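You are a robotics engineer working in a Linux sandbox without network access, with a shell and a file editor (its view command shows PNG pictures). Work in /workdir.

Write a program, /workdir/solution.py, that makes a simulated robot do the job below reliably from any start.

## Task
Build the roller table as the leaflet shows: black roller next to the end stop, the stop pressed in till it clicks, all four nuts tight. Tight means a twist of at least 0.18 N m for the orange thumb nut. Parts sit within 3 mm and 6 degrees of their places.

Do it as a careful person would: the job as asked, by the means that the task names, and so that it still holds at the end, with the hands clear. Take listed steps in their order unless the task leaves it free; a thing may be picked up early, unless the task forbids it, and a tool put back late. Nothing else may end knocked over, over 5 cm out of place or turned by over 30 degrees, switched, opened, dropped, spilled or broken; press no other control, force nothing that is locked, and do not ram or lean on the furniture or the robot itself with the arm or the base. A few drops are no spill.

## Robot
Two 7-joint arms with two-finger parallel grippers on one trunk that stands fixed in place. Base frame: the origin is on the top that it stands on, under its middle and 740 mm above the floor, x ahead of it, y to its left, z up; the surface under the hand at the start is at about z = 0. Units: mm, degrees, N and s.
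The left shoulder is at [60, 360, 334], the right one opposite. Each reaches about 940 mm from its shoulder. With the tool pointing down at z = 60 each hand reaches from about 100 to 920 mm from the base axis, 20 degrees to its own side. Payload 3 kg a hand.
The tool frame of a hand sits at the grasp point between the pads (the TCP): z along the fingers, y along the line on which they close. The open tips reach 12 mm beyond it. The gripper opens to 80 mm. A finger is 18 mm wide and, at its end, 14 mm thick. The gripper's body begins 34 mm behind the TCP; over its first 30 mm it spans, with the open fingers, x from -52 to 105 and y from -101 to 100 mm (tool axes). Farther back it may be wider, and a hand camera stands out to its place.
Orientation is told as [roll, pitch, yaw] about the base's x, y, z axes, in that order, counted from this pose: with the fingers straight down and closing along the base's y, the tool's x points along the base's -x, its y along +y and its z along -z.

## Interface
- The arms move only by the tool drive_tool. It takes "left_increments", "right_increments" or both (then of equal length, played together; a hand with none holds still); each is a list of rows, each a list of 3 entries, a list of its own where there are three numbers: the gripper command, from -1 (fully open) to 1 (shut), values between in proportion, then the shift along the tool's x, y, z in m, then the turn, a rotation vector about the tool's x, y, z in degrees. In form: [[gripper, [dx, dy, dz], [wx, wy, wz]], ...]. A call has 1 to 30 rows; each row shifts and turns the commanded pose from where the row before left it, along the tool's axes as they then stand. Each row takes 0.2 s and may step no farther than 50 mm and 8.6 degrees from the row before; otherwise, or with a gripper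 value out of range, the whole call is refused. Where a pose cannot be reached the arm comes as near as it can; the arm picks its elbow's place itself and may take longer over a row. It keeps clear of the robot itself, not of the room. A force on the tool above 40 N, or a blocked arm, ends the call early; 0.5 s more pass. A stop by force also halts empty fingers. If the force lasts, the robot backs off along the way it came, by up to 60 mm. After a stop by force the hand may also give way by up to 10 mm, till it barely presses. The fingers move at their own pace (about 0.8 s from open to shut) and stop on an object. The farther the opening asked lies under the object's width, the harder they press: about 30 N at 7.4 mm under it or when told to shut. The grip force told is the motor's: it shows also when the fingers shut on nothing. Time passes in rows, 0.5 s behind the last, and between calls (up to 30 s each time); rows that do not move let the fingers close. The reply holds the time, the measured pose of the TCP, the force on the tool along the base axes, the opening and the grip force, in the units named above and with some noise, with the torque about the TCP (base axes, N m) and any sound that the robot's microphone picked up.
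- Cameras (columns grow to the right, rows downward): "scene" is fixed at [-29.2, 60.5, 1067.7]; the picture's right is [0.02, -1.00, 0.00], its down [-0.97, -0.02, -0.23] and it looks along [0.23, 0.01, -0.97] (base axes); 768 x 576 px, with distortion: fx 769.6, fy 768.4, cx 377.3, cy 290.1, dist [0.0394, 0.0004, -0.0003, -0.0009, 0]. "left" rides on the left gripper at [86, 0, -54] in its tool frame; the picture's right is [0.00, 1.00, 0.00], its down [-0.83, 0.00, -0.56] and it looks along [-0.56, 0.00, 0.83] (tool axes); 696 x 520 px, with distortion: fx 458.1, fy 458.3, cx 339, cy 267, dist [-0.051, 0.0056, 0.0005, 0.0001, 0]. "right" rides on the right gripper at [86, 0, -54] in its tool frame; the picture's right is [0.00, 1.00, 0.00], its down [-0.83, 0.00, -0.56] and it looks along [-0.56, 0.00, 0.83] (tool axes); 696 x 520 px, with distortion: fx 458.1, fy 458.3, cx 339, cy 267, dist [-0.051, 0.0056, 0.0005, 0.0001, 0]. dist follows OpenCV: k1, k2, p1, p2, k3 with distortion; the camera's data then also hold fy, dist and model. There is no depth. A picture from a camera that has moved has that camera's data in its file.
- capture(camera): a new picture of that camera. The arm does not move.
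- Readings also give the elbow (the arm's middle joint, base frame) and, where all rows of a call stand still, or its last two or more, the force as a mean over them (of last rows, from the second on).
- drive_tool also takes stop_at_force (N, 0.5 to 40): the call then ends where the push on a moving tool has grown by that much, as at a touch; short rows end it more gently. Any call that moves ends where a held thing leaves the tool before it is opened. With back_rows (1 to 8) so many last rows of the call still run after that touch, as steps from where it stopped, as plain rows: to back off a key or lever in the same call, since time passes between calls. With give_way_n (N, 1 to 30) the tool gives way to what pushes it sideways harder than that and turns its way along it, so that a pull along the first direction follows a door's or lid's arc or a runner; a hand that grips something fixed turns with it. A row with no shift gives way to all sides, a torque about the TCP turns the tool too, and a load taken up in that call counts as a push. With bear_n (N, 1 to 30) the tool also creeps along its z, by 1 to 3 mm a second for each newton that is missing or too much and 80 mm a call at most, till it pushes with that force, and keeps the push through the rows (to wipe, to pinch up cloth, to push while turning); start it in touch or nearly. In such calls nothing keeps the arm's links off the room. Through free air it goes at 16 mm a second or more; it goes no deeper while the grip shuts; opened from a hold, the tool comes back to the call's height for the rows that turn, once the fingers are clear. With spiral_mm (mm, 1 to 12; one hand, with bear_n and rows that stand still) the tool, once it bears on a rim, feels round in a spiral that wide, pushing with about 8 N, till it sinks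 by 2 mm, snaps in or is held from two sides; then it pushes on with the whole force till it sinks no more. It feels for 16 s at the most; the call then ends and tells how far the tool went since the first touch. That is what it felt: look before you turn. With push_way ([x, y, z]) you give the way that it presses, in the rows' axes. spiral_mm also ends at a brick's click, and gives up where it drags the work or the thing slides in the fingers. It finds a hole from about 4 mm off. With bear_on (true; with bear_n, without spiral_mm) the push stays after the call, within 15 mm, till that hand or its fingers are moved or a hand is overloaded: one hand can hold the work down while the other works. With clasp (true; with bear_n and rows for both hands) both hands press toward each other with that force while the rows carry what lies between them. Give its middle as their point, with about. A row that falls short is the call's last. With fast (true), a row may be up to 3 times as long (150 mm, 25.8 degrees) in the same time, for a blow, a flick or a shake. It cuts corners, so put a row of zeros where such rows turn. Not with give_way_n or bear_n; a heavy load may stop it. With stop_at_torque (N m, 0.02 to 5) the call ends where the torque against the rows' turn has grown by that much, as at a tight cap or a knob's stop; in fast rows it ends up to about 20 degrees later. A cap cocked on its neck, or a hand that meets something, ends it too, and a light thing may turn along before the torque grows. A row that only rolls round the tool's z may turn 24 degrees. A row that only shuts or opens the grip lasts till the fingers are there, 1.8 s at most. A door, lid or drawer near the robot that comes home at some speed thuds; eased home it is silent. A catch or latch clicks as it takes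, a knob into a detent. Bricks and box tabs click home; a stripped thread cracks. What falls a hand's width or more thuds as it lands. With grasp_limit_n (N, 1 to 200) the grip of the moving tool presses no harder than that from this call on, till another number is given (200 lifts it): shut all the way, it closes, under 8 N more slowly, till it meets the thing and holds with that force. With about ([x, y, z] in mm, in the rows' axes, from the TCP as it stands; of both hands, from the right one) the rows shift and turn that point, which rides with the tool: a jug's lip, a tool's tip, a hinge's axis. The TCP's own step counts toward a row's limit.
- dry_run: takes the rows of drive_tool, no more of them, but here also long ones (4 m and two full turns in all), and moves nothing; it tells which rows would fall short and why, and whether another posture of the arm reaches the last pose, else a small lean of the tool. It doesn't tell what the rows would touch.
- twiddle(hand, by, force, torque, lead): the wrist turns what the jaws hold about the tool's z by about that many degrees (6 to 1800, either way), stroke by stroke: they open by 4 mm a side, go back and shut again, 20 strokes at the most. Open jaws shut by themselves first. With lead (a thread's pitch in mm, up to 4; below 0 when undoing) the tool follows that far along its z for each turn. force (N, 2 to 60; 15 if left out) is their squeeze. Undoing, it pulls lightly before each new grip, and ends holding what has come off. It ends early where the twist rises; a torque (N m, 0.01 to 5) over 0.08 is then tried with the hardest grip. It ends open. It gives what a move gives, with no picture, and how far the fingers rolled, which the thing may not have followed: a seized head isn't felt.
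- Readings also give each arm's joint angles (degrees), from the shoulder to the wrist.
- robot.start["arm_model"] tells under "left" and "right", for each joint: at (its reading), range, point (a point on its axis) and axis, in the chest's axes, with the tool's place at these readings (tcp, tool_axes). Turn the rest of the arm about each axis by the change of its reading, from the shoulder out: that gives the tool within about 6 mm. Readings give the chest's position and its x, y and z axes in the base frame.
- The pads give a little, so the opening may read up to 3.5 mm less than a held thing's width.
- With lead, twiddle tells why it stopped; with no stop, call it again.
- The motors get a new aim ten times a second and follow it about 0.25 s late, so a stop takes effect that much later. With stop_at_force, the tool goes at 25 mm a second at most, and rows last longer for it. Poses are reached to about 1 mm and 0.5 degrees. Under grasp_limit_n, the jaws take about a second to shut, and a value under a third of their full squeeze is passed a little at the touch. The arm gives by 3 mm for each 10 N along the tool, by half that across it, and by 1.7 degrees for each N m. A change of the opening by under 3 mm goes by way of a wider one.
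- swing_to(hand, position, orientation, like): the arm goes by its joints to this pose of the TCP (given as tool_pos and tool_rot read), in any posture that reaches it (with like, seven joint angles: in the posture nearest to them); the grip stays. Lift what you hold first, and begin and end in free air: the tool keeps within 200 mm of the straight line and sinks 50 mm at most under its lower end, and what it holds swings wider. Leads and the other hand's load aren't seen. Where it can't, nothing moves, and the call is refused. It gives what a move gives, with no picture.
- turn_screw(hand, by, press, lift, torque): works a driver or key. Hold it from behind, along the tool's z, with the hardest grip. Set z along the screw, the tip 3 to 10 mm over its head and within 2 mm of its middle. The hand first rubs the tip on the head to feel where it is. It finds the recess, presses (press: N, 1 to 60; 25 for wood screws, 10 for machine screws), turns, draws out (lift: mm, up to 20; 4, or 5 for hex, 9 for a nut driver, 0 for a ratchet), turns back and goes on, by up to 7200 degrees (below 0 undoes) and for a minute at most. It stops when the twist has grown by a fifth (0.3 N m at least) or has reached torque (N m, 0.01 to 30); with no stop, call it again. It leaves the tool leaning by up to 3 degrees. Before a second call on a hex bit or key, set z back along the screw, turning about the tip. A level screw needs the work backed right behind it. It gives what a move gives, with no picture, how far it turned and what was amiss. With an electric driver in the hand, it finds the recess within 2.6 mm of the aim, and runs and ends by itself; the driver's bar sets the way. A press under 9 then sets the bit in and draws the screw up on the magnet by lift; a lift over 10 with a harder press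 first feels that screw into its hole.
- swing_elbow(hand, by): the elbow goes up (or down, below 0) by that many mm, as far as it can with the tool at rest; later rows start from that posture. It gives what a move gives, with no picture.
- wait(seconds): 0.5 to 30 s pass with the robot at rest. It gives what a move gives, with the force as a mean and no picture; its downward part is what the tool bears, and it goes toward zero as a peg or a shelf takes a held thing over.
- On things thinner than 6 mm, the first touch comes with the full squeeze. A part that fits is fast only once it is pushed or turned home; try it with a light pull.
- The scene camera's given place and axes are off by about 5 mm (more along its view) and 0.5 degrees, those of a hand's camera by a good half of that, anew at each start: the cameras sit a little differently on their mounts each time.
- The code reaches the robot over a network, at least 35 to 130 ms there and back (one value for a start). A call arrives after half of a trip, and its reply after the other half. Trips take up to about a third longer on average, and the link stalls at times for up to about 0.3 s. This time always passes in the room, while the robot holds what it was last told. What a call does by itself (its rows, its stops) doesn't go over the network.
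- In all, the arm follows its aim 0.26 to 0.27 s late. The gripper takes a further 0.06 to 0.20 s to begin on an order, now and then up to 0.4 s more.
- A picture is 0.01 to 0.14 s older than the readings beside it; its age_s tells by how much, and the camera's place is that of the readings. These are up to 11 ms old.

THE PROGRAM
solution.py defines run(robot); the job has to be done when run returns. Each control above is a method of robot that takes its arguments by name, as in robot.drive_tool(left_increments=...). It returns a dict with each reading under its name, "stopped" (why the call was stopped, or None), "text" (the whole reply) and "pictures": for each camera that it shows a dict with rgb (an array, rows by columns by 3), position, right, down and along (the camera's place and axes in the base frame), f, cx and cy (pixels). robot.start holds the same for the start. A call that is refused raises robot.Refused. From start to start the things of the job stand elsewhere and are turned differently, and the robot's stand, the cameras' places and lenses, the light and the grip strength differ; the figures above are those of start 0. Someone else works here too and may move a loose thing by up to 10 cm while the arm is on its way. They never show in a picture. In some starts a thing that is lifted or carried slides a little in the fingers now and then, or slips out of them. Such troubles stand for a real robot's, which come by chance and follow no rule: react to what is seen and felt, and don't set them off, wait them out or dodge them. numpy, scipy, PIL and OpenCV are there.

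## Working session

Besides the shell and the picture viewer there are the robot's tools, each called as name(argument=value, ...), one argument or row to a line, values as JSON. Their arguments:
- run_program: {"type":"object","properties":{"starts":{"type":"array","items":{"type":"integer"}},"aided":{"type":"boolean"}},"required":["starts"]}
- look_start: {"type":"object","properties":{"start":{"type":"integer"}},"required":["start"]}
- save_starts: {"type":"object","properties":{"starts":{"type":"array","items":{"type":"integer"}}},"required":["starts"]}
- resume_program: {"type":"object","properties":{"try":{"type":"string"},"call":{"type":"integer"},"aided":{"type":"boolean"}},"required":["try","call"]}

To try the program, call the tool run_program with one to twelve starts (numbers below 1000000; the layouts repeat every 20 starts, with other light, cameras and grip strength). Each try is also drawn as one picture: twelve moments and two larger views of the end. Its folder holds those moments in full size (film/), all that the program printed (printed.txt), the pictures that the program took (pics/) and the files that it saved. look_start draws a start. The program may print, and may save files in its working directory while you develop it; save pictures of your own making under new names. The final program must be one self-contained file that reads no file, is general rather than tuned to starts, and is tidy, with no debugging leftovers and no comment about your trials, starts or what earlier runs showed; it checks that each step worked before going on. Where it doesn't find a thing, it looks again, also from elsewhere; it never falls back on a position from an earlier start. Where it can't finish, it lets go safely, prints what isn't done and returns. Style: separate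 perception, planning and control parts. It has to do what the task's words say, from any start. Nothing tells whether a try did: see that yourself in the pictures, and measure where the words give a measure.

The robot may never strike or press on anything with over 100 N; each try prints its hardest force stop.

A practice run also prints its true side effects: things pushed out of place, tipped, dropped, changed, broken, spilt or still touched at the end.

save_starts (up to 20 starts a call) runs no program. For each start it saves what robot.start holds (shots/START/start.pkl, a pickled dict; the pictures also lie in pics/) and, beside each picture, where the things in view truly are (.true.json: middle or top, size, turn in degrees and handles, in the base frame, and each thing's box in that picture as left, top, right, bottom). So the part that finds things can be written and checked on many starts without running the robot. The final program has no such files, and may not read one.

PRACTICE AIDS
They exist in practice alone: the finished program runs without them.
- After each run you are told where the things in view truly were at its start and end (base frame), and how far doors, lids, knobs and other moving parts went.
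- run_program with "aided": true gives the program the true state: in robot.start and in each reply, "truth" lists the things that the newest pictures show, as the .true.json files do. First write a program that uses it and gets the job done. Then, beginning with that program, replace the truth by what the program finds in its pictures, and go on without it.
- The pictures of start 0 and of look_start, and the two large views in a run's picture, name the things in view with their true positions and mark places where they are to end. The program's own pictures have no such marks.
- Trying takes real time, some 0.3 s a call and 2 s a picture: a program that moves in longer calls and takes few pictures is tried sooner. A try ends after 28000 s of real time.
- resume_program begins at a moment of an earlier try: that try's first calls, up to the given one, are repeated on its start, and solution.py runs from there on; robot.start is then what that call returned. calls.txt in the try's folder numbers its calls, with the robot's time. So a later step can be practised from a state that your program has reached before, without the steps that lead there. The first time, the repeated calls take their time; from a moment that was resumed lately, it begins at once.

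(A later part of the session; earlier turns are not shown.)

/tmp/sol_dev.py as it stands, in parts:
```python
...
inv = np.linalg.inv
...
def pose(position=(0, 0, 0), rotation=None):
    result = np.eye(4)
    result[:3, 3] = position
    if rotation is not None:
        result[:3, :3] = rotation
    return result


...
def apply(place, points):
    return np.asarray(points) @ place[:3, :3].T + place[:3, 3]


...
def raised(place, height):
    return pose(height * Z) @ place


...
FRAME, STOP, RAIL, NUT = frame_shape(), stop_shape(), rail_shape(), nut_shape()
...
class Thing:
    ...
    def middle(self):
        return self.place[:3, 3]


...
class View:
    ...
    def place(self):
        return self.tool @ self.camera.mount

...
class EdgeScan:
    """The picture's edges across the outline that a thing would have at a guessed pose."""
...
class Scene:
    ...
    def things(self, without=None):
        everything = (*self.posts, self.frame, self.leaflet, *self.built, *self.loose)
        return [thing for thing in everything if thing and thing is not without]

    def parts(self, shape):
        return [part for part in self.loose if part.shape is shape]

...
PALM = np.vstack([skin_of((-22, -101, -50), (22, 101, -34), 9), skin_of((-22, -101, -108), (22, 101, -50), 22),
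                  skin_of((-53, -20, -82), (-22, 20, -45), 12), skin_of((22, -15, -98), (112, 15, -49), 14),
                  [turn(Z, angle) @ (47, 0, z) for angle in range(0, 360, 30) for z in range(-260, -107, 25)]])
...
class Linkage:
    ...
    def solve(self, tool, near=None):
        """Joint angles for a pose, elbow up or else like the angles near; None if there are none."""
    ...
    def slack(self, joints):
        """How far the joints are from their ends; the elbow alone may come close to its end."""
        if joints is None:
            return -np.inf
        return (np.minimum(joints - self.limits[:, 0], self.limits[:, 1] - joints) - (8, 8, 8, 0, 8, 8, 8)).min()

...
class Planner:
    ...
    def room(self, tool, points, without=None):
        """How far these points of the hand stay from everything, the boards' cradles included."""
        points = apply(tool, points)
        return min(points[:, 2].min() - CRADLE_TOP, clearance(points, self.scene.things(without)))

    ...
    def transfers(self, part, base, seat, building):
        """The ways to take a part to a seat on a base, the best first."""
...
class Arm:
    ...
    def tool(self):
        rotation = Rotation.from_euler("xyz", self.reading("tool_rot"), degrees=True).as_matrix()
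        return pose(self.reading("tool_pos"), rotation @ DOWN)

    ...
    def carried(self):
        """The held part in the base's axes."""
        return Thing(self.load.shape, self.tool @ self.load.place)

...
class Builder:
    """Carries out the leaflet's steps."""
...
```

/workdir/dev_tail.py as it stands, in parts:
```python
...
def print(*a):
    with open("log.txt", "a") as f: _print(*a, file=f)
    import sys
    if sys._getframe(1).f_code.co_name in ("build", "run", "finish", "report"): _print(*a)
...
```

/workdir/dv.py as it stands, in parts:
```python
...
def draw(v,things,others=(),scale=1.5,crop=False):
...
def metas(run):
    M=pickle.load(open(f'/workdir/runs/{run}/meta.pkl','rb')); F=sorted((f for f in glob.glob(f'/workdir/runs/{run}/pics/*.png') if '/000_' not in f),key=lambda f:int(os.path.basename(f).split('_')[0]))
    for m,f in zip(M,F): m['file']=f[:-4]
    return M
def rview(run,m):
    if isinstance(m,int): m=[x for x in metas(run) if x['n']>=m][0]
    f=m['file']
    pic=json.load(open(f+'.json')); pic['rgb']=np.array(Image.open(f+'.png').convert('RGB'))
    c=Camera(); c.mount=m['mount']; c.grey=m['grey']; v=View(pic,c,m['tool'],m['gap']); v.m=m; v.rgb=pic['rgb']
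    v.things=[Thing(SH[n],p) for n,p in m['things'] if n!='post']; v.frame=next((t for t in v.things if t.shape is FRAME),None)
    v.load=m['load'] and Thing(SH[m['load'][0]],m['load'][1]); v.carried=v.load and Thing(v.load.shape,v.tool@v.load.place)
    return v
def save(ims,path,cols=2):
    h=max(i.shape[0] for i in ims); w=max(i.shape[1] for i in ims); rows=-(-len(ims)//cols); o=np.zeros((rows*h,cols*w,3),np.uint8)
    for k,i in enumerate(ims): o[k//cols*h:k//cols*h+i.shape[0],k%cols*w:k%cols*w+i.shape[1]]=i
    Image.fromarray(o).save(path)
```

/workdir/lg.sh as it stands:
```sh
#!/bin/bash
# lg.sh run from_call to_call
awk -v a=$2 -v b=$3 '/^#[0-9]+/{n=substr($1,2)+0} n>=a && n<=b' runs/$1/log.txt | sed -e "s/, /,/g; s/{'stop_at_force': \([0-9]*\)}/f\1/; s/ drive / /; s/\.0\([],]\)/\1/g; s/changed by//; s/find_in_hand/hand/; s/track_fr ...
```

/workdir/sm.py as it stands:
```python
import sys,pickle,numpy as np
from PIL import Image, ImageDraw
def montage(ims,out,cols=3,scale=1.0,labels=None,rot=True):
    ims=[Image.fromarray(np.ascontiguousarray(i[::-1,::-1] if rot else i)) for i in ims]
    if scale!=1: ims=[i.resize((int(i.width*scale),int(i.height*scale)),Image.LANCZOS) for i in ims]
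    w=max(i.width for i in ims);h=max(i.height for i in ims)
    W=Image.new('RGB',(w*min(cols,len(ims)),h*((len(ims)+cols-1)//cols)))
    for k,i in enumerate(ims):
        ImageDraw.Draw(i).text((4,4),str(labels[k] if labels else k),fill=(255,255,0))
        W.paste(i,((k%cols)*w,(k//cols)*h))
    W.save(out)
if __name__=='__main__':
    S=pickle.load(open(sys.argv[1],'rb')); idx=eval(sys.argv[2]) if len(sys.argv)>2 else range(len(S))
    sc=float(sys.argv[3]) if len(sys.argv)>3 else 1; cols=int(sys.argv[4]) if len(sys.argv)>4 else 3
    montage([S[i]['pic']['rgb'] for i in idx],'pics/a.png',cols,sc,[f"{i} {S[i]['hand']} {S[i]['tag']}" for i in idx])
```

run_program(
  starts=[2,3],
)

```text
start 2: the program ran to its end; ended at 162 s after 90 calls; force stops 0; side effects: none; picture: runs/016_start2/film.png
truly, at the start (base frame, mm): roller table frame middle [251.0, 135.0, 36.0], turned -83.0 degrees; silver roller middle [257.0, 548.0, 21.0], turned -90.0 degrees; silver roller middle [256.0, 484.0, 21.0], turned -90.0 degrees; silver roller middle [256.0, 420.0, 21.0], turned -90.0 degrees; silver roller middle [256.0, 356.0, 21.0], turned -90.0 degrees; silver roller middle [230.0, -76.0, 21.0], turned -90.0 degrees; black brake roller middle [230.0, -136.0, 21.0], turned -90.0 degrees; purple guide rail middle [322.0, 451.0, 14.0], turned -90.0 degrees; purple guide rail middle [329.0, -176.0, 14.0], turned -90.0 degrees; orange thumb nut middle [205.0, -231.0, 16.0], turned -90.0 degrees; orange thumb nut middle [205.0, -286.0, 16.0], turned -90.0 degrees; orange thumb nut middle [261.0, -231.0, 16.0], turned -90.0 degrees; orange thumb nut middle [261.0, -286.0, 16.0], turned -90.0 degrees; pink end stop middle [233.0, -182.0, 33.0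], turned -90.0 degrees; leaflet middle [535.0, 199.0, 133.0], turned -79.0 degrees; left parts board of the roller table middle [256.0, 452.0, 8.0], turned -90.0 degrees
truly, at the end (base frame, mm): roller table frame middle [252.0, 135.0, 36.0], turned -83.0 degrees; silver roller middle [257.0, 548.0, 21.0], turned -90.0 degrees; silver roller middle [256.0, 484.0, 21.0], turned -90.0 degrees; silver roller middle [256.0, 420.0, 21.0], turned -90.0 degrees; silver roller middle [256.0, 356.0, 21.0], turned -90.0 degrees; silver roller middle [230.0, -76.0, 21.0], turned -90.0 degrees; black brake roller middle [230.0, -136.0, 21.0], turned -90.0 degrees; purple guide rail middle [322.0, 451.0, 14.0], turned -90.0 degrees; purple guide rail middle [329.0, -177.0, 14.0], turned -90.0 degrees; orange thumb nut middle [205.0, -231.0, 16.0], turned -90.0 degrees; orange thumb nut middle [261.0, -232.0, 16.0], turned -90.0 degrees; pink end stop middle [266.0, 7.0, 55.0], turned -83.0 degrees; right parts board of the roller table middle [263.0, -176.0, 8.0], turned -90.0 degrees; left parts board of the roller table middle [256.0, 452.0, 8.0], turned -90.0 degrees; leaflet middle [535.0, 199.0, 133.0], turned -79.0 degrees
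air 40.0 41.5 42.0 1.4 42.0
air 39.7 42.8 43.1 1.4 43.1
air 40.0 43.3 43.1 1.3 43.1
air 39.8 44 44.0 1.0 44.0
air 39.9 38 37.6 1.3 37.6
touch 0.4 ['snap']
bear 6 0.3 [-0.5 -1.5  6.2] [-0.04  0.01 -0.04] ['snap']
['snap']
roller 24.2 27.3 27.3 1.4 27.3 still row 1.3
roller 24.2 28 27.8 1.0 27.8 still row 1.3
roller 24.1 28.6 28.9 1.1 28.9 still row 1.3
roller 24.0 29.5 30.0 1.1 30.0 still row 1.4

start 3: the program ran to its end; ended at 157 s after 90 calls; force stops 0; side effects: none; picture: runs/016_start3/film.png
truly, at the start (base frame, mm): roller table frame middle [256.0, 143.0, 36.0], turned -85.0 degrees; silver roller middle [251.0, 552.0, 21.0], turned -88.0 degrees; silver roller middle [254.0, 488.0, 21.0], turned -88.0 degrees; silver roller middle [257.0, 424.0, 21.0], turned -88.0 degrees; silver roller middle [260.0, 360.0, 21.0], turned -88.0 degrees; silver roller middle [230.0, -76.0, 21.0], turned -90.0 degrees; black brake roller middle [230.0, -136.0, 21.0], turned -90.0 degrees; purple guide rail middle [321.0, 459.0, 14.0], turned -88.0 degrees; purple guide rail middle [329.0, -176.0, 14.0], turned -90.0 degrees; orange thumb nut middle [205.0, -231.0, 16.0], turned -90.0 degrees; orange thumb nut middle [205.0, -286.0, 16.0], turned -90.0 degrees; orange thumb nut middle [261.0, -231.0, 16.0], turned -90.0 degrees; orange thumb nut middle [261.0, -286.0, 16.0], turned -90.0 degrees; pink end stop middle [233.0, -182.0, 33.0], turned -90.0 degrees; leaflet middle [497.0, 226.0, 133.0], turned -96.0 degrees; right parts board of the roller table middle [263.0, -176.0, 8.0], turned -90.0 degrees
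truly, at the end (base frame, mm): roller table frame middle [256.0, 143.0, 36.0], turned -85.0 degrees; silver roller middle [251.0, 552.0, 21.0], turned -88.0 degrees; silver roller middle [254.0, 488.0, 21.0], turned -88.0 degrees; silver roller middle [257.0, 424.0, 21.0], turned -88.0 degrees; silver roller middle [260.0, 360.0, 21.0], turned -88.0 degrees; silver roller middle [230.0, -75.0, 21.0], turned -90.0 degrees; black brake roller middle [230.0, -135.0, 21.0], turned -90.0 degrees; purple guide rail middle [321.0, 459.0, 14.0], turned -88.0 degrees; purple guide rail middle [329.0, -175.0, 14.0], turned -90.0 degrees; orange thumb nut middle [205.0, -230.0, 16.0], turned -90.0 degrees; orange thumb nut middle [205.0, -286.0, 16.0], turned -90.0 degrees; orange thumb nut middle [261.0, -230.0, 16.0], turned -90.0 degrees; pink end stop middle [266.0, 15.0, 55.0], turned -85.0 degrees; right parts board of the roller table middle [263.0, -175.0, 8.0], turned -90.0 degrees; left parts board of the roller table middle [255.0, 456.0, 8.0], turned -88.0 degrees; leaflet middle [497.0, 226.0, 133.0], turned -96.0 degrees
air 40.0 41.5 41.9 1.3 41.9
air 40.1 42.8 42.6 1.3 42.6
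air 40.3 43.3 42.9 1.3 42.9
air 39.7 44 43.9 1.3 43.9
air 40.0 38 38.0 1.3 38.0
touch -0.1 ['snap']
bear 6 -0.1 [-1.8 -2.4  5.2] [-0.12  0.05 -0.03] ['snap']
['snap']
roller 23.8 27.3 27.6 1.3 27.6 still row 1.3
roller 23.9 28 27.8 0.9 27.8 still row 1.0
roller 23.6 28.6 28.8 1.2 28.8 still row 1.2
roller 23.6 29.5 29.6 1.0 29.6 still row 1.2
```

```bash
cd /workdir && ./lg.sh 015_start4 196 296 150 | grep -v "fit\|look" | sed 's/{.stop_at_torque.: 0.1}/t/; s/ q \[.*,\([-0-9]*\)\]/ q7 \1/; s/the torque.*//' | cut -c1-130
```

```text
#196 408.6 l1  [307.2,-115.6,22.9] [0,-0.3,-30.6] F [-0.3,0,-0.3] T -0.02 gap 24.2 q7 44  
#197 409.9 l3  [307.2,-115.5,34.4] [0.1,-0.3,-30.6] F [0.4,0.2,0.2] T -0.06 gap 24.2 q7 43  
== insert
#198 412.6 l10  [306.6,53.9,96.1] [0.1,-0.1,-32.5] F [0.7,0.2,0.4] T 0.0 gap 24.2 q7 22  
#200 414.2 l3  [305.5,54.2,90.7] [0,-0.2,-32.9] F [0.4,-0.7,-0.8] T -0.03 gap 24.2 q7 22  
#201 415.1 l2  [305.4,54.2,88.8] [0,-0.2,-32.9] F [0.3,0,-0.2] T 0.04 gap 24.2 q7 23  
#202 417.0 l18 f3 [305.1,55.1,84.7] [0,-0.2,-32.9] F [-0.1,-0.1,-0.8] T 0.0 gap 23.9 q7 23 row 7: touch 
   height 7.8
#203 418.6 l5 {'bear_n': 5} [305.1,54.9,82.6] [0,-0.2,-32.9] F [-0.3,2,5.7] T 0.02 gap 23.5 q7 24  
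   height 5.7
#204 422.2 l15 {'bear_n': 4} [306.5,55,82.3] [0,-0.2,-132.8] F [-1,1.1,4.5] T 0.03 gap 23.5 q7 -71  
#205 423.6 l1  [306.5,55,82.3] [0,-0.2,-132.7] F [0,-0.4,-0.1] T -0.02 gap 32.6 q7 -71  
#206 425.7 l8  [306.4,55.3,123.3] [0,-0.1,-132.8] F [-0.6,0.1,-0.4] T 0.0 gap 32.6 q7 -83  
== tighten nut
#208 429.6 swing l0  [306.4,55.3,123.2] [0,-0.2,-132.7] F [0.7,-0.1,0] T 0.0 gap 32.6 q7 -83  
#209 435.9 l28  [306.6,55.2,116.1] [-0.1,-0.2,53.8] F [0.5,0.7,0.5] T -0.01 gap 32.6 q7 106  
#210 437.7 swing l0  [306.5,55.2,116.1] [-0.1,-0.2,53.8] F [0.5,0.7,-0.9] T 0.01 gap 32.6 q7 106  
#211 438.7 l2  [305.7,54.8,116] [-0.1,-0.2,53.8] F [-0.1,0.1,0] T 0.02 gap 32.6 q7 106  
#213 441.0 l8 f6 [306.1,53.7,82] [0.1,0,54.1] F [-0.7,-0.4,-0.1] T 0.01 gap 32.6 q7 116  
   straddle left 300
#214 442.2 l1  [305.8,54,82] [0.1,0,54] F [-1.9,1.1,0.5] T -0.01 gap 24.1 q7 116  
#215 446.1 l13 t [306.2,54.5,81.4] [0,0.2,114] F [-0.2,0,1.1] T -0.03 gap 23.3 q7 -148  
#216 450.8 l14  [306.8,53.8,82] [0,-0.1,54] F [0.4,0.3,0.3] T -0.01 gap 32.6 q7 117  
#217 451.8 l2  [306.8,54.1,80.9] [-0.1,0,54] F [0.2,-0.3,0.6] T -0.03 gap 32.6 q7 117  
#218 452.7 l1  [306.3,54.5,80.7] [0,0,54] F [-2,1.4,0.2] T 0.0 gap 25.1 q7 117  
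#219 456.0 l13 t [306.3,54.4,80] [0,0.2,114] F [-0.4,0.3,-0.4] T 0.03 gap 24.9 q7 -148  
#220 459.6 l14  [306.3,54.3,81] [-0.2,0,54.4] F [0,-0.3,-0.2] T -0.03 gap 32.7 q7 117  
#221 460.5 l2  [305.3,53.9,80.8] [-0.2,0,53.8] F [-0.5,0.6,-0.2] T 0.02 gap 32.7 q7 117  
#222 461.5 l1  [305.7,53.7,80.9] [0.2,-0.3,53.8] F [1.1,-1.2,-0.7] T -0.04 gap 25.0 q7 117  
#223 464.7 l13 t [306.2,53.2,80.1] [0,-0.1,113.3] F [0.4,-4.1,0.6] T -0.04 gap 25.1 q7 -149  
#224 468.5 l14  [306.3,53.8,80.9] [0.2,0.2,54.5] F [0.1,0,-0.2] T -0.02 gap 32.8 q7 116  
#225 469.4 l2  [305.7,54.4,79.2] [0.2,0.2,54.1] F [-0.6,-0.1,-0.2] T -0.01 gap 32.8 q7 116  
#226 470.4 l1  [305.8,54.4,79.3] [0.2,0.2,54.1] F [-0.3,-0.9,0.8] T -0.03 gap 23.6 q7 116  
#227 473.6 l13 t [306.3,54.6,78.2] [-0.1,0.1,113.7] F [2.5,0.2,-0.1] T 0.01 gap 23.6 q7 -148  
#228 477.1 l14  [305.6,54.3,79.3] [0.1,0.2,54.4] F [-0.5,-0.6,0] T -0.04 gap 32.7 q7 117  
#229 478.1 l2  [305.7,54.4,79] [-0.1,-0.2,54] F [0,-0.2,-0.6] T 0.01 gap 32.7 q7 118  
#230 479.1 l1  [305.7,54.3,79.1] [-0.1,-0.2,54] F [0.2,-0.1,0.5] T 0.02 gap 24.7 q7 118  
#231 483.0 l13 t [305.9,53.8,78] [-0.2,0.1,113.9] F [0,-1.7,-3.8] T 0.01 gap 25.1 q7 -148  
#232 487.6 l14  [306,54.1,78.3] [0.1,-0.1,53.7] F [-0.6,0.2,0.3] T 0.02 gap 33.0 q7 116  
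#233 488.6 l2  [306.1,53.8,78] [0.1,-0.1,53.7] F [0.1,-0.4,1] T -0.01 gap 33.0 q7 116  
#234 489.6 l1  [305.7,54.2,77.8] [0.2,-0.1,53.7] F [-1.3,1.2,0.5] T -0.05 gap 25.2 q7 116  
#235 494.9 l20 t [306,54.3,77.2] [0.1,0,113.8] F [-0.4,-2.9,-3.8] T -0.04 gap 25.2 q7 -149  
#236 499.2 l14  [306.3,53.7,77.7] [0.2,0.1,54.1] F [-0.1,-0.8,0.4] T 0.03 gap 33.0 q7 115  
#237 500.2 l2  [306.2,53.6,76.9] [0.2,0.1,54.1] F [1.2,0.1,-0.9] T -0.01 gap 33.0 q7 115  
#238 501.2 l1  [305.6,54.1,76.6] [0.2,0.1,54.1] F [-1.9,1,-0.5] T -0.03 gap 23.7 q7 116  
#239 507.6 l29 t [306.2,54.8,76.3] [0,0.1,-120] F [-1.8,1.8,1.1] T 0.03 gap 23.7 q7 -39  
#240 510.1 l9  [305.9,54,77.3] [-0.1,0,54.5] F [-0.7,-0.1,0.1] T -0.03 gap 32.4 q7 116  
#241 511.1 l2  [306,54,77.2] [-0.1,0,54] F [0.4,0.1,0] T 0.01 gap 32.4 q7 115  
#242 512.1 l1  [305.9,54.2,77.1] [-0.1,0,54] F [-0.5,0.1,0.1] T 0.03 gap 23.8 q7 115  
#243 516.1 l29 t [305.9,54.2,76.9] [0,0,-34.7] F [-0.4,1.7,1.2] T 0.08 gap 23.6 q7 36 row 16: 
#244 517.1 l2  [305.9,54.2,76.9] [-0.1,0,-37.4] F [-0.3,-1.3,0.1] T 0.09 gap 23.6 q7 33  
#245 518.1 l2  [305.9,54.2,76.9] [-0.1,0,-40.5] F [0.1,-1.2,-0.5] T 0.07 gap 23.6 q7 30  
#246 519.1 l2  [305.9,54.2,76.9] [0,0,-43.3] F [1,0,-0.8] T -0.01 gap 23.6 q7 28  
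#247 520.0 l2  [305.9,54.2,76.9] [0,0.1,-46.3] F [0.1,-0.1,-0.9] T 0.17 gap 23.6 q7 25  
#248 521.0 l2  [305.9,54.2,76.9] [0,0.1,-49.2] F [-1.1,0.5,2] T 0.17 gap 23.6 q7 22  
#249 522.0 l2  [305.9,54.2,76.9] [0,0.1,-52.1] F [-0.4,0.3,-0.2] T 0.19 gap 23.6 q7 20  
#250 523.0 l2  [305.9,54.2,76.9] [0,0.1,-55.1] F [-0.2,0.4,0.9] T 0.26 gap 23.6 q7 17  
#251 524.0 wait l0  [305.8,54.2,76.9] [0,0.1,-55.3] F [0.3,-0.8,-0.2] T 0.23 gap 23.6 q7 17  
#252 525.0 wait l0  [305.8,54.2,76.9] [0,0.2,-55.3] F [-0.4,0,1.5] T 0.22 gap 23.5 q7 17  
#253 526.1 wait l0  [305.9,54.2,76.9] [0,0.2,-55.3] F [-0.7,0.3,0.6] T 0.01 gap 23.5 q7 17  
#254 527.1 wait l0  [305.8,54.2,76.9] [0,0.1,-55.3] F [-0.7,0.4,2.2] T 0.26 gap 23.5 q7 17  
#255 528.1 l2  [305.9,54.2,76.9] [0,0.1,-58.2] F [-1.4,1.7,2] T 0.34 gap 23.6 q7 14  
#256 529.2 wait l0  [305.8,54.2,76.9] [0,0.1,-58.4] F [1.4,-0.8,-0.2] T 0.13 gap 23.5 q7 14  
#257 530.2 wait l0  [305.8,54.2,76.9] [0,0.1,-58.5] F [-0.6,0.5,2.9] T 0.23 gap 23.5 q7 14  
#258 531.3 wait l0  [305.9,54.2,76.9] [0,0.1,-58.5] F [-1.6,1.5,2.9] T 0.13 gap 23.5 q7 14  
#259 532.3 wait l0  [305.8,54.2,76.9] [0,0.1,-58.5] F [1.7,-0.8,-0.4] T 0.08 gap 23.5 q7 14  
#260 533.3 l2  [305.8,54.2,76.9] [0,0.1,-61.1] F [1.1,-2.6,-0.7] T 0.35 gap 23.5 q7 12  
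#261 534.3 wait l0  [305.8,54.2,76.8] [0,0.1,-61.4] F [1,1,0] T 0.01 gap 23.5 q7 12  
#262 535.4 wait l0  [305.9,54.2,76.8] [0,0.2,-61.4] F [-1.8,1.5,-0.2] T 0.0 gap 23.5 q7 12  
#263 536.4 wait l0  [305.8,54.2,76.8] [0,0.2,-61.4] F [-1.3,1,0.3] T 0.23 gap 23.5 q7 12  
#264 537.5 wait l0  [305.9,54.2,76.8] [0,0.2,-61.5] F [-0.1,0.7,0.4] T 0.02 gap 23.5 q7 12  
#265 538.5 l2  [305.8,54.2,76.8] [0,0.1,-63.9] F [-0.3,-1.5,-0.7] T 0.44 gap 23.5 q7 10  
#266 539.5 wait l0  [305.8,54.2,76.8] [0,0.1,-64.3] F [-1.7,-0.8,2.3] T 0.31 gap 23.5 q7 9  
#267 540.6 wait l0  [305.9,54.2,76.8] [0,0.1,-64.4] F [-2.1,1.3,1.4] T 0.21 gap 23.5 q7 9  
#268 541.6 wait l0  [305.8,54.2,76.8] [0,0.1,-64.4] F [0.2,-1.7,0.8] T 0.06 gap 23.5 q7 9  
#269 542.7 wait l0  [305.8,54.2,76.8] [0,0.1,-64.4] F [-0.8,-0.3,2.1] T 0.27 gap 23.5 q7 9  
#270 543.6 l2  [305.8,54.2,76.8] [0,0.2,-66.9] F [-1.1,-0.4,-0.1] T 0.35 gap 23.5 q7 7  
#271 544.7 wait l0  [305.9,54.2,76.8] [0,0.1,-67.3] F [-0.8,1,0.8] T 0.17 gap 23.5 q7 6  
#272 545.7 wait l0  [305.8,54.2,76.8] [0,0.2,-67.3] F [-0.2,0.2,-0.2] T 0.19 gap 23.5 q7 6  
#273 546.8 wait l0  [305.8,54.2,76.8] [0,0.2,-67.3] F [-0.7,0.5,0.4] T 0.03 gap 23.5 q7 6  
#274 547.8 wait l0  [305.8,54.2,76.8] [0,0.2,-67.3] F [-1.3,0.6,1.3] T 0.1 gap 23.5 q7 6  
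#275 548.8 l2  [305.8,54.2,76.8] [0,0.1,-70] F [-1.1,0.9,-0.4] T 0.31 gap 23.6 q7 4  
#276 549.9 wait l0  [305.8,54.2,76.8] [0,0.1,-70.4] F [0.4,0.8,-0.4] T 0.08 gap 23.6 q7 4  
#277 550.9 wait l0  [305.8,54.2,76.8] [0,0.2,-70.4] F [0,0.4,-0.4] T 0.26 gap 23.5 q7 4  
#278 552.0 wait l0  [305.8,54.2,76.8] [0,0.1,-70.4] F [-0.2,-0.8,0.3] T 0.35 gap 23.5 q7 4  
#279 553.0 wait l0  [305.8,54.2,76.8] [0,0.2,-70.4] F [-0.3,1,-0.7] T 0.12 gap 23.5 q7 4  
#280 554.0 l2  [305.8,54.2,76.8] [0,0.2,-72.6] F [0.1,-0.7,0.4] T 0.41 gap 23.6 q7 2  
#281 555.0 wait l0  [305.8,54.2,76.8] [0,0.1,-73.1] F [0.5,-1.1,0.1] T 0.13 gap 23.6 q7 1  
#282 556.1 wait l0  [305.8,54.2,76.8] [0,0.1,-73.2] F [-1.4,0.1,1.2] T 0.31 gap 23.6 q7 1  
#283 557.1 wait l0  [305.8,54.2,76.8] [0,0.1,-73.2] F [0.6,-0.9,-1.1] T 0.04 gap 23.6 q7 1  
#284 558.2 wait l0  [305.8,54.2,76.8] [0,0.2,-73.2] F [1.1,-2.1,-0.1] T 0.1 gap 23.6 q7 1  
#285 559.2 l2  [305.8,54.2,76.8] [0,0.1,-75.5] F [-0.3,-1.1,0.6] T 0.51 gap 23.5 q7 -1  
#286 560.2 wait l0  [305.8,54.2,76.8] [0,0.1,-76] F [-0.7,-1.8,-0.5] T 0.4 gap 23.6 q7 -1  
#287 561.3 wait l0  [305.8,54.2,76.8] [0,0.2,-76.1] F [0.3,-1.1,-0.1] T 0.31 gap 23.6 q7 -1  
#288 562.3 wait l0  [305.8,54.2,76.8] [0,0.2,-76.2] F [0.4,0.2,-0.4] T 0.08 gap 23.6 q7 -1  
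#289 563.4 wait l0  [305.8,54.2,76.8] [0,0.2,-76.2] F [-0.6,1,-0.7] T 0.07 gap 23.6 q7 -1  
#290 564.4 l2  [305.8,54.2,76.8] [0,0.1,-78.5] F [-0.4,-0.3,0.4] T 0.5 gap 23.7 q7 -3  
#291 565.4 wait l0  [305.8,54.3,76.8] [0,0.1,-78.9] F [-1.6,0.5,1.7] T 0.32 gap 23.8 q7 -4  
#292 566.5 wait l0  [305.8,54.3,76.8] [0,0.1,-79] F [0.5,-0.7,0] T 0.32 gap 23.8 q7 -4  
#293 567.5 wait l0  [305.8,54.3,76.8] [0,0.1,-79] F [0.9,-1.2,0.8] T 0.17 gap 23.7 q7 -4  
#294 568.6 wait l0  [305.8,54.2,76.8] [0,0.1,-79] F [1.1,-0.4,0] T 0.3 gap 23.7 q7 -4  
#295 569.5 l1  [305.8,54.2,76.8] [0,0.1,-79.5] F [0.3,0.8,0.3] T -0.01 gap 33.0 q7 -4  
#296 571.7 l8  [305.8,54.7,119] [-0.1,0.1,-79.5] F [0,0.2,0] T 0.0 gap 33.0 q7 -28  
== build_in nut
   plan None 0
   plan None 0
   plan None 0
== relay
```

```bash
cd /workdir && cat > nuts.py <<'E'
import re,sys
for run in sys.argv[1:]:
    on=False
    for l in open(f'runs/{run}/log.txt'):
        if l.startswith('== '):
            on=l.startswith('== tighten'); 
            if on: print('\n',run,'TIGHTEN',end=' ')
        m=re.match(r'#(\d+) \S+ (\w+) [lr](\d+) (.*?)\[.*?, .*?, (.*?)\] \[.*?, .*?, (.*?)\] F .* T (\S+) gap (\S+) q \[.*?\](.*)',l)
        if not(on and m): continue
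        n,kind,rows,opt,z,yaw,T,gap,rest=m.groups()
        if 'torque' in opt: print(f'|z{z} g{gap}'+(f' STOP {yaw}:{T}' if 'row' in rest else ''),end=' ')
        elif float(gap)<27 and kind=='wait': print(f'{float(T)*100:.0f}',end=',')
        elif float(gap)<27 and rows!='1': print(f'({float(T)*100:.0f})',end='')
        if 'heard' in l: print(rest,end='')
print()
E
python nuts.py 015_start1 015_start4 | cut -c1-1100
```

```text
 015_start1 TIGHTEN |z80.6 g23.5 |z80.2 g25.1 |z79.5 g25.0 |z79.0 g23.6 |z77.6 g24.9 |z77.2 g23.7 |z76.4 g25.1 |z76.2 g25.4 STOP 140.2:-0.06 (11)(12)(9)(12)(22)5,4,0,1,(10)(8)(8)(-1)(-1)(-11)(6)(13)(23)10,9,2,-1,(27)10,5,5,0,(34)15,16,6,14,(25)9,8,12,12,(35)17,11,20,1,(25)9,29,20,5,(49)17,25,20,19,(25)16,15,20,21,(38)24,22,14,18,(25)20,14,23,14,(32)13,8,15,8,(9)|z75.9 g24.4 STOP -108.3:0.08 (24)28,9,6,13,(28)30,25,21,8,(24)18,4,1,16,(16)(21)2,-6,12,11,(2)(13)(12)(-2)(-1)(-4)(-4)(20)(34)21,23,15,16,(36)24,19,26,16,(19)(23)12,12,11,8,(28)12,4,5,16,(20)(4)(17)(16)(11)(5)(4)|z76.1 g23.8 STOP -108.1:0.17 (30)30,26,25,12,(29)25,19,12,5,(15)(21)25,12,7,21,(16)(14)(14)(7)(2)(3)(7)(-1)(-7)(2)(34)30,14,29,17,(37)28,10,19,28,(31)19,24,17,7,(20)(28)11,20,3,4,(12)(23)17,15,3,5,(13)(14)(12)(-5)|z76.9 g23.6 STOP -108.5:-0.06 (37)31,27,24,26,
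 015_start1 TIGHTEN |z81.2 g24.0 |z80.1 g23.5 |z79.5 g23.7 |z78.4 g23.8 |z78.6 g23.5 |z76.5 g23.8 |z76.3 g24.4 |z76.6 g24.5 STOP -100.3:0.1 (10)(15)(20)(28)22,15,9,18,(26)21,3,11,8,(31)6,14,20,13,(21)(24)16,18,11,1,(20)(17)(20)(18)(3)(0)(-5)(-4)(-11)(17)(29)16,15,20,9,(28)27,14,7,16,(43)20,15,21,19,(21)19,17,15,23,(32)25,21,17,17,(31)21,16,17,14,(32)|z76.2 g25.3 STOP -97.6:-0.17 (4)(8)(-3)(3)(-2)(-6)(2)(45)24,18,20,20,(42)21,31,25,25,
 015_start1 TIGHTEN |z81.7 g25.3 |z80.0 g23.6 |z79.4 g24.9 |z78.7 g23.6 |z77.8 g25.0 |z77.0 g25.1 |z76.5 g23.6 |z75.3 g23.7 STOP 154.2:-0.05 (4)(13)(11)(19)(27)0,9,15,-8,(19)(14)(22)12,-3,0,13,(40)20,5,1,8,(27)24,23,15,9,(46)28,20,25,18,(45)23,12,27,24,(30)15,21,17,27,(40)21,12,21,19,(30)14,21,19,8,(21)(28)3,19,18,6,(11)(23)11,9,18,4,(13)(17)(11)(3)(4)(-7)|z76.6 g23.7 STOP -108.4:0.04 (32)24,18,25,20,(37)25,17,12,19,(32)25,21,12,24,(31)20,18,8,12,(24)15,9,3,15,(25)10,15,12,21,(23)11,-2,7,3,(19)(19)(13)(0)(0)(-3)(-8)(-13)(19)(25)18,19,13,19,(33)21,15,12,14,(33)22,18,9,15,(17)(21)(22)16,12,16,2,(20)(13)(6)|z76.0 g25.1 STOP -97.7:-0.17 (0)(0)(0)(-11)(16)(38)17,23,18,18,(40)24,27,19,12,(23)17,8,22,20,(21)20,17,18,18,(23)21,13,6,17,(29)23,9,16,9,(22)19,8,0,-1,(6)(8)(12)(4)(2)(-6)(-7)(-6)(24)2,7,7,3,(35)24,18,20,23,(39)19,25,23,15,(30)20,18,18,10,(20)|z76.4 g25.5 STOP -98.0:-0.12 (11)(3)(6)(-1)(-4)(0)(30)23,12,20,14,(41)16,29,14,17,(26)18,12,15,12,(25)28,21,27,9,(24)12,16,19,2,(20)(13)(22)15,-1,-4,11,(15)(3)(6)(-2)(-1)(-7)(-12)(19)(43)26,20,21,22,(35)22,28,19,25,(38)|z76.2 g25.5 STOP -97.5
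 015_start1 TIGHTEN |z80.4 g25.1 |z80.1 g25.2 |z79.1 g23.9 |z79.0 g23.9 |z77.6 g23.7 |z76.9 g23.9 |z76.4 g24.0 |z76.3 g24.2 STOP -120.9:0.1 (16)(18)(23)12,14,8,12,(25)10,17,9,18,(28)15,24,23,10,(40)23,20,12,18,(37)18,12,15,18,(38)18,17,13,10,(33)25,16,18,11,(30)21,19,18,18,(29)22,12,18,14,(28)10,10,7,11,(21)(25)9,11,10,10,(14)(20)(5)(8)(-6)(0)(1)(-7)(-11)(15)(37)|z75.9 g23.5 STOP -103.2:-0.18 (47)26,10,27,25,(26)23,21,21,23,(18)(30)18,19,13,7,(19)(16)(16)(21)14,-4,8,-6,(15)(5)(-1)(4)(-2)(-1)(-6)(15)(29)26,17,21,23,(41)25,17,18,21,(31)19,18,17,17,(28)19,18,14,17,(20)(20)(22)15,9,6,7,(13)(14)|z76.6 g25.3 STOP -92.5:-0.13 (2)(4)(2)(-5)(-2)(41)10,26,30,21,(43)17,22,19,13,(25)21,21,2,7,(28)19,6,16,28,(20)(20)(19)(20)(4)(17)(4)(4)(-2)(-6)(-14)(19)(35)26,21,21,21,(41)24,19,23,20,(31)22,16,16,19,(32)|z76.0 g23.6 STOP -112.4:-0.09 (31)20,27,23,11,(37)14,19,16,28,(27)15,22,14,16,(28)30,6,5,21,(25)9,8,7,5,(20)(15)(19)(7)(12)(6)(-8)(-18)(-10)(3)(26)19,12,15,18,(37)25,22,26,20,(25)19,18,17,16,(33)16,19,12,23,(26)16,11,15,17,(27)16,10,6,9,(21)(16)(16)(1)|z76.2 g25.4 STOP -90.5:-0.18 (12)(15)(6)(3)
 015_start4 TIGHTEN |z81.4 g23.3 |z80.0 g24.9 |z80.1 g25.1 |z78.2 g23.6 |z78.0 g25.1 |z77.2 g25.2 |z76.3 g23.7 |z76.9 g23.6 STOP -34.7:0.08 (9)(7)(-1)(17)(17)(19)(26)23,22,1,26,(34)13,23,13,8,(35)1,0,23,2,(44)31,21,6,27,(35)17,19,3,10,(31)8,26,35,12,(41)13,31,4,10,(51)40,31,8,7,(50)32,32,17,30,
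 015_start4 TIGHTEN |z81.4 g24.9 |z80.0 g25.3 |z79.2 g25.3 |z78.2 g23.3 |z78.5 g24.3 |z77.0 g24.8 |z76.7 g25.0 |z76.6 g25.3 STOP -153.7:-0.08 (10)(18)(10)(10)(4)(2)(2)(3)(25)-9,4,11,-7,(24)17,8,-4,-2,(23)15,2,2,1,(22)19,14,-3,12,(27)11,2,15,9,(35)13,12,12,22,(36)18,19,4,13,(37)25,19,8,17,(53)37,17,11,28,(42)17,5,24,24,(50)22,33,28,27,
 015_start4 TIGHTEN |z80.9 g25.1 |z80.2 g23.7 |z79.5 g24.8 |z78.7 g25.2 |z77.8 g23.6 |z77.3 g24.8 |z76.5 g25.1 |z76.4 g25.0 STOP -42.8:-0.07 (9)(14)(-11)(-1)(14)(-18)(-9)(-9)(11)(21)(20)(16)(22)-25,17,11,10,(32)11,16,-7,21,(26)32,-15,32,22,(24)-7,-16,38,-17,(28)32,9,0,27,(36)14,26,11,7,(57)-3,1,12,2,(42)21,18,20,16,(48)30,38,32,28,
 015_start4 TIGHTEN |z81.8 g24.0 |z79.9 g25.1 |z79.7 g24.6 |z78.4 g23.6 |z78.4 g25.5 |z76.5 g25.1 |z77.4 g23.5 |z76.2 g24.0 STOP 178.2:-0.06 (14)(12)(16)(17)(19)(17)(33)23,15,7,12,(38)18,19,19,9,(30)26,27,14,5,(36)13,21,30,13,(37)35,32,26,27,
```

```bash
cd /workdir && ./lg.sh 015_start5 391 398 170; ./lg.sh 015_start4 156 158 170;  ./lg.sh 015_start1 277 281 170; ./lg.sh 015_start1 292 297 170;./lg.sh 015_start2 199 208 170 | cut -c1-170; cat > /tmp/a.py <<'E'
from dv import *
ims=[]
for run,n in (('015_start4',158),('015_start1',296),('015_start2',208),('015_start1',1107)):
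    v=rview(run,n); ims.append(draw(v,[t for t in v.things if t.shape in (RAIL,FRAME)],v.things,scale=1.0))
save(ims,'/tmp/a.png')
E
python /tmp/a.py
```

```text
#391 look
   fit frame [-0.13,-0.1,0,0,0,-0.06] 0.94 237
   fit check_seat silver [-0.25,-0.29,0,-0,0,0] 0.96 112
== build_in rail
#392 dry every row is in reach
   plan (0,'left',4.4,[349,434,14],[-2.8,0,10.4],[0,15,0],[0,44,56],0) 17
#393 691.6 l17  [348.6,445.5,73.9] [-0.2,15.1,87.1] F [0.1,0.8,0] T 0.01 gap 39.8 q [2,167,32]  
#394 look
   fit refit rail [-0.33,-0.02,0,-0,-0,-0.03] 0.94 106
#395 695.0 l14 f6 [350.3,429.2,23.6] [0.3,14.9,87.6] F [0.6,-0.3,1] T -0.01 gap 39.8 q [9,162,19]  
#396 696.2 l1  [350.3,429.2,23.6] [0.3,14.9,87.6] F [-0.6,0.3,-0.2] T -0.01 gap 17.2 q [9,162,19]  
#397 697.4 l3  [350.7,429.4,36.1] [0.3,14.9,87.6] F [-0.2,0.4,-0.8] T 0.02 gap 17.2 q [7,164,24]  
== insert
#398 699.2 l6  [349.7,429.7,96.4] [0.3,14.9,87.6] F [-0.2,0.1,-0.7] T -0.01 gap 17.2 q [3,169,40]  
rail: the left hand has no clear way
== recover
== put_down
#156 dry every row is in reach
   plan (0,'right',4.3,[342,-180,14],[-3.2,0,9.9],[0,10,0],[0,-44,56],0) 17
#157 324.4 r17  [340.8,-175.5,73.6] [0,10.1,88.1] F [-0.2,0,-0.1] T 0.01 gap 39.8 q [27,162,-29]  
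#158 look
   fit refit rail [-0.78,-6.49,0,-0,0,-1.51] 0.1 107
   fit refit rail [-0.07,-6.35,0,0,0,-2.17] 0.08 115
rail: the rail is no longer where it was
== recover
#277 520.7 r13 f6 [328.5,-179.8,25.6] [0.1,10.1,90] F [-0.1,0.1,0] T -0.03 gap 40.1 q [7,160,-16]  
#278 521.9 r1  [328.5,-179.8,25.6] [0.1,10.1,90] F [0.4,-1.7,-0.6] T 0.03 gap 17.2 q [7,160,-16]  
#279 523.3 r4  [329.4,-179.9,37.6] [0.1,10.2,90] F [0.3,1.1,-0.5] T 0.03 gap 17.2 q [9,161,-20]  
== insert
#280 525.8 r15  [344.2,-53.1,120] [-0.6,10.3,89] F [-0.3,0.3,-0.5] T -0.02 gap 0.0 q [24,148,-27] row 9: the held thing left the tool 
rail: the rail slipped out of the fingers
== recover
#281 531.2 r20  [471.8,-101,340] [0,34.3,0.3] F [0.1,-0.2,-0.7] T 0.03 gap 79.7 q [12,105,25]  
#292 552.4 r2  [239.2,146.2,88.5] [0.1,10.1,88.3] F [-0.5,-0.5,-0.6] T -0.02 gap 17.3 q [28,122,-1]  
#293 557.6 r29 f5 [239,146,67.6] [0.1,10.2,88.3] F [-0.1,-0.3,0.6] T 0.03 gap 17.3 q [27,121,0] row 23: touch 
   height 2.75
#294 558.8 r1  [239,146,67.5] [0.1,10.2,88.3] F [0,-0.7,-1] T 0.01 gap 28.2 q [27,121,0]  
#295 561.0 r8  [238.8,151.1,108.9] [0.1,10,88.4] F [-0.6,-0.1,0.7] T -0.01 gap 28.2 q [30,121,-2]  
#296 look
   fit frame [-0.31,-0.64,0,0,0,0.27] 0.62 42
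   fit check_seat rail [-0.17,-0.4,0,-0,-0,-0] 0.46 74
rail: the rail does not show in its place
== recover
#297 562.5 r1  [238.8,151.1,108.7] [0.1,10,88.4] F [0.3,0.1,0.4] T 0.0 gap 32.3 q [30,121,-2]  
#199 look
   fit refit rail [-0.32,0.86,0,0,-0,0.01] 0.89 102
#200 408.7 r14 f6 [330.6,-179,25.7] [-0.3,9.9,90.2] F [0,0.3,0.2] T -0.01 gap 40.1 q [6,160,-16]  
#201 409.9 r1  [330.6,-179,25.8] [-0.3,9.9,90.2] F [-0.9,-0.2,0.3] T 0.0 gap 17.6 q [6,160,-16]  
#202 411.3 r4  [330.2,-179,37.8] [-0.3,9.9,90.2] F [-0.2,0.3,-0.7] T 0.01 gap 17.6 q [9,161,-19]  
== insert
#203 413.6 r15  [337.3,-82.2,117.6] [-0.7,10.4,91.7] F [0.2,-0.2,0.3] T 0.01 gap 0.0 q [23,153,-31] row 8: the held thing left the tool 
rail: the rail slipped out of the fingers
== recover
#204 419.1 r21  [470.6,-100.9,340.4] [-0.2,34.3,0] F [0.5,-0.1,0.2] T 0.03 gap 79.3 q [13,105,25]  
#205 look
   fit frame [-0.3,1.34,-0,0,0,-0.05] 0.87 274
   scene fra:251,148,0/-84 lea:441,181,0/-80 rai:319,-178,14/90 nut:206,-230,18/0 nut:206,-285,18/0 nut:262,-230,18/0 nut:262,-285,18/0 [[1.45,2.38,-2.67,0.22,-0,-0.14],[
== build_in rail
#206 dry every row is in reach
   plan (0,'right',4.4,[319,-178,14],[-3.2,0,9.9],[0,10,0],[0,-44,56],0) 17
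#207 427.2 r21  [319.7,-171.4,73.7] [0.1,9.8,89.6] F [1,0.1,-0.6] T -0.01 gap 39.3 q [17,165,-30]  
#208 look
   fit refit rail [0.58,4.84,-0,-0,-0,0.02] 0.54 100
   fit refit rail [4.3,4.79,0,-0,-0,0.06] 0.41 114
rail: the rail is no longer where it was
== recover
```

View /tmp/a.png

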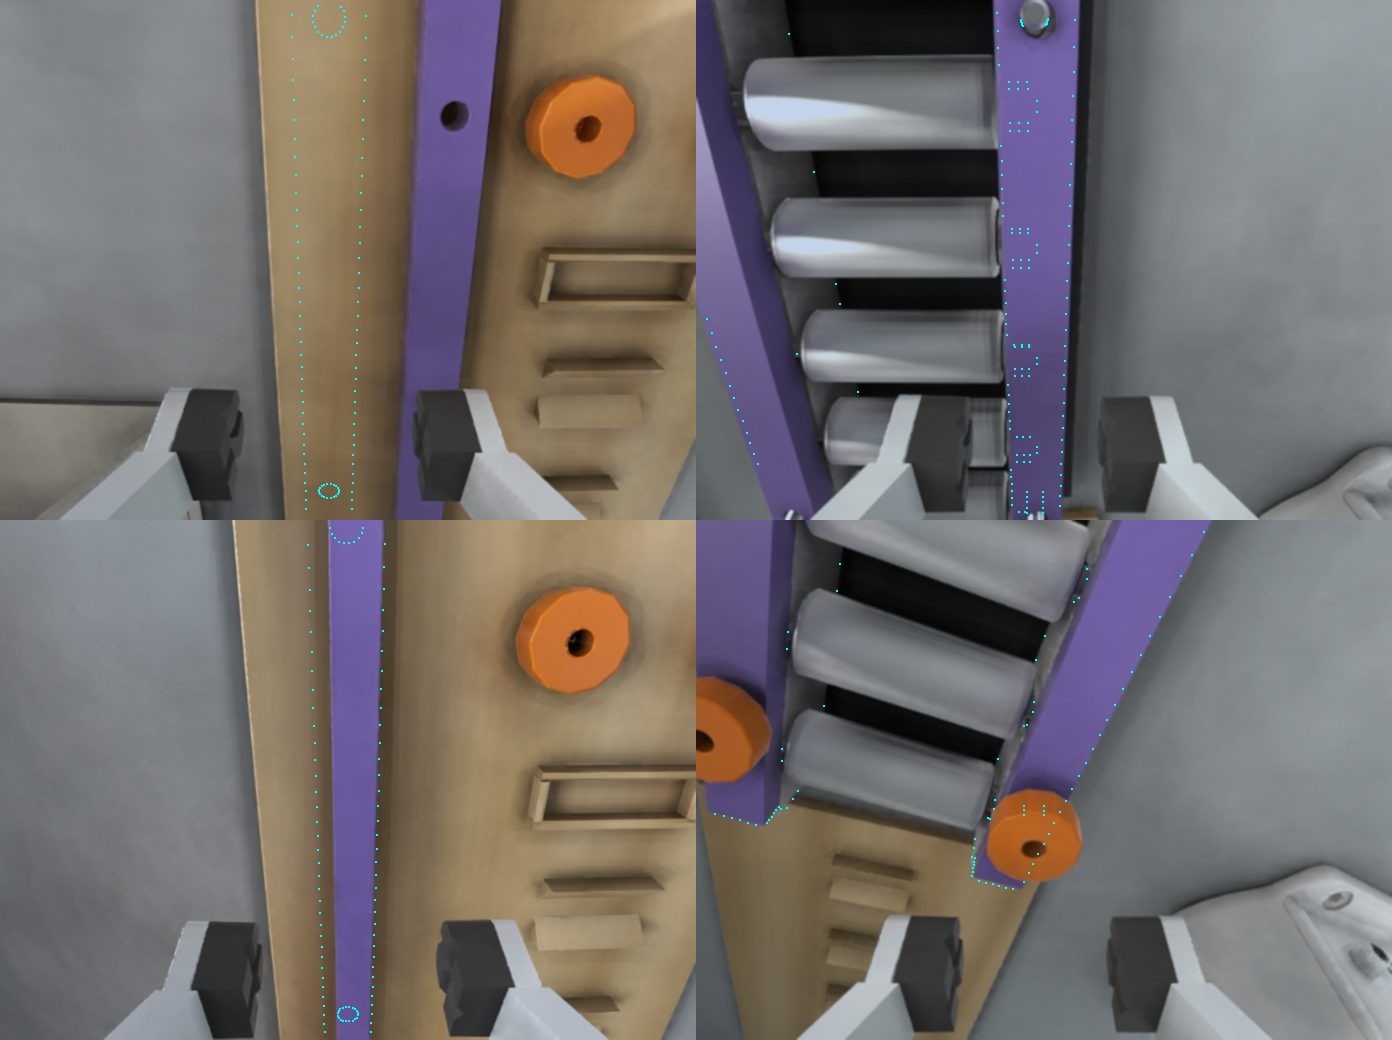

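```bash
cd /workdir && cat >> dv.py <<'E'
def builder(run,n):
    """a Builder with the scene as it was at a look"""
    v=rview(run,n); s=int(run.split('start')[1])%20
    class R: start=pickle.load(open(f'/workdir/shots/{s}/start.pkl','rb'))
    b=Builder(R); sc=b.scene; T=v.things; sc.frame=T[0]; sc.leaflet=T[1]; k=v.m['built']
    for seat,t in zip(sc.seats,T[2:2+k]): seat.part=t; seat.fast=True
    sc.loose=T[2+k:]; return b,v
E
cat > /tmp/a.py <<'E'
from dv import *
import copy
b,v=builder('015_start5',394); sc=b.scene; pl=b.planner
part=min(sc.parts(RAIL),key=lambda p:-p.middle[1]); tr=pl.transfers(part,sc.frame.place,sc.seats[7].place,True)[0]
L=pl.linkages['left']
for dy in (0,-10,-25,15):
    g=raised(sc.frame.place@pose(dy*Y)@tr.seat@tr.grip,30); q=L.solve(g); print(dy,g[:3,3],q,L.slack(q),pl.room(g,PALM))
for run in ('015_start1','015_start4'):
  for m in metas(run):
    if m['load'] and m['load'][0]=='nut' and m['tool'][2,3]>85:
        v=rview(run,m); o=[]
        for dz in (0,25,50,80):
            w=copy.copy(v); w.tool=raised(v.tool,dz); bl=[t for t in v.things[2:] if t.middle[2]>35]
            sc=EdgeScan(FRAME,v.frame.place,w,[*bl,Thing(NUT,w.tool@v.load.place)],np.zeros(6),2); S=sc.slopes[:,[0,1,5]]
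            C=np.linalg.inv(S.T@S+1e-6*np.eye(3)); p=apply(inv(v.frame.place),v.carried.middle); J=np.array([[1,0,-np.radians(p[1])],[0,1,np.radians(p[0])]])
            o.append((len(S),np.sqrt(np.linalg.eigvalsh(J@C@J.T).max()).round(2).item()))
        print(run[-1],m['n'],o)
E
python /tmp/a.py
```

```text
0 [307.91 148.43  96.42] [ 49.43  -2.21   0.   167.19  72.08   9.4   72.21] 6.810478300099902 58.66759743657926
-10 [297.93 147.79  96.42] [  51.33   -2.92    0.    168.11   74.31    8.87 -288.19] -87.18740241163277 58.66759743657926
-25 [282.96 146.83  96.42] [  54.36   -3.92    0.    169.41   77.86    8.06 -288.81] -87.81203549434645 58.848810157150695
15 [322.87 149.39  96.42] [ 46.67  -1.1    0.   165.71  68.77  10.21  72.87] 8.287698003606465 58.84880962261085
1 320 [(96, 0.1), (110, 0.1), (124, 0.1), (140, 0.1)]
1 589 [(128, 0.05), (149, 0.06), (157, 0.06), (188, 0.07)]
1 738 [(47, 0.11), (57, 0.12), (70, 0.11), (72, 0.12)]
1 1100 [(35, 0.13), (38, 0.15), (36, 0.16), (55, 0.17)]
4 199 [(52, 0.08), (59, 0.1), (70, 0.1), (76, 0.11)]
4 319 [(71, 0.16), (74, 0.16), (82, 0.16), (98, 0.15)]
4 449 [(95, 0.1), (113, 0.1), (126, 0.1), (142, 0.1)]
4 573 [(22, 0.13), (23, 0.15), (21, 0.18), (36, 0.16)]
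4 580 [(23, 0.13), (23, 0.16), (15, 0.34), (36, 0.16)]
```

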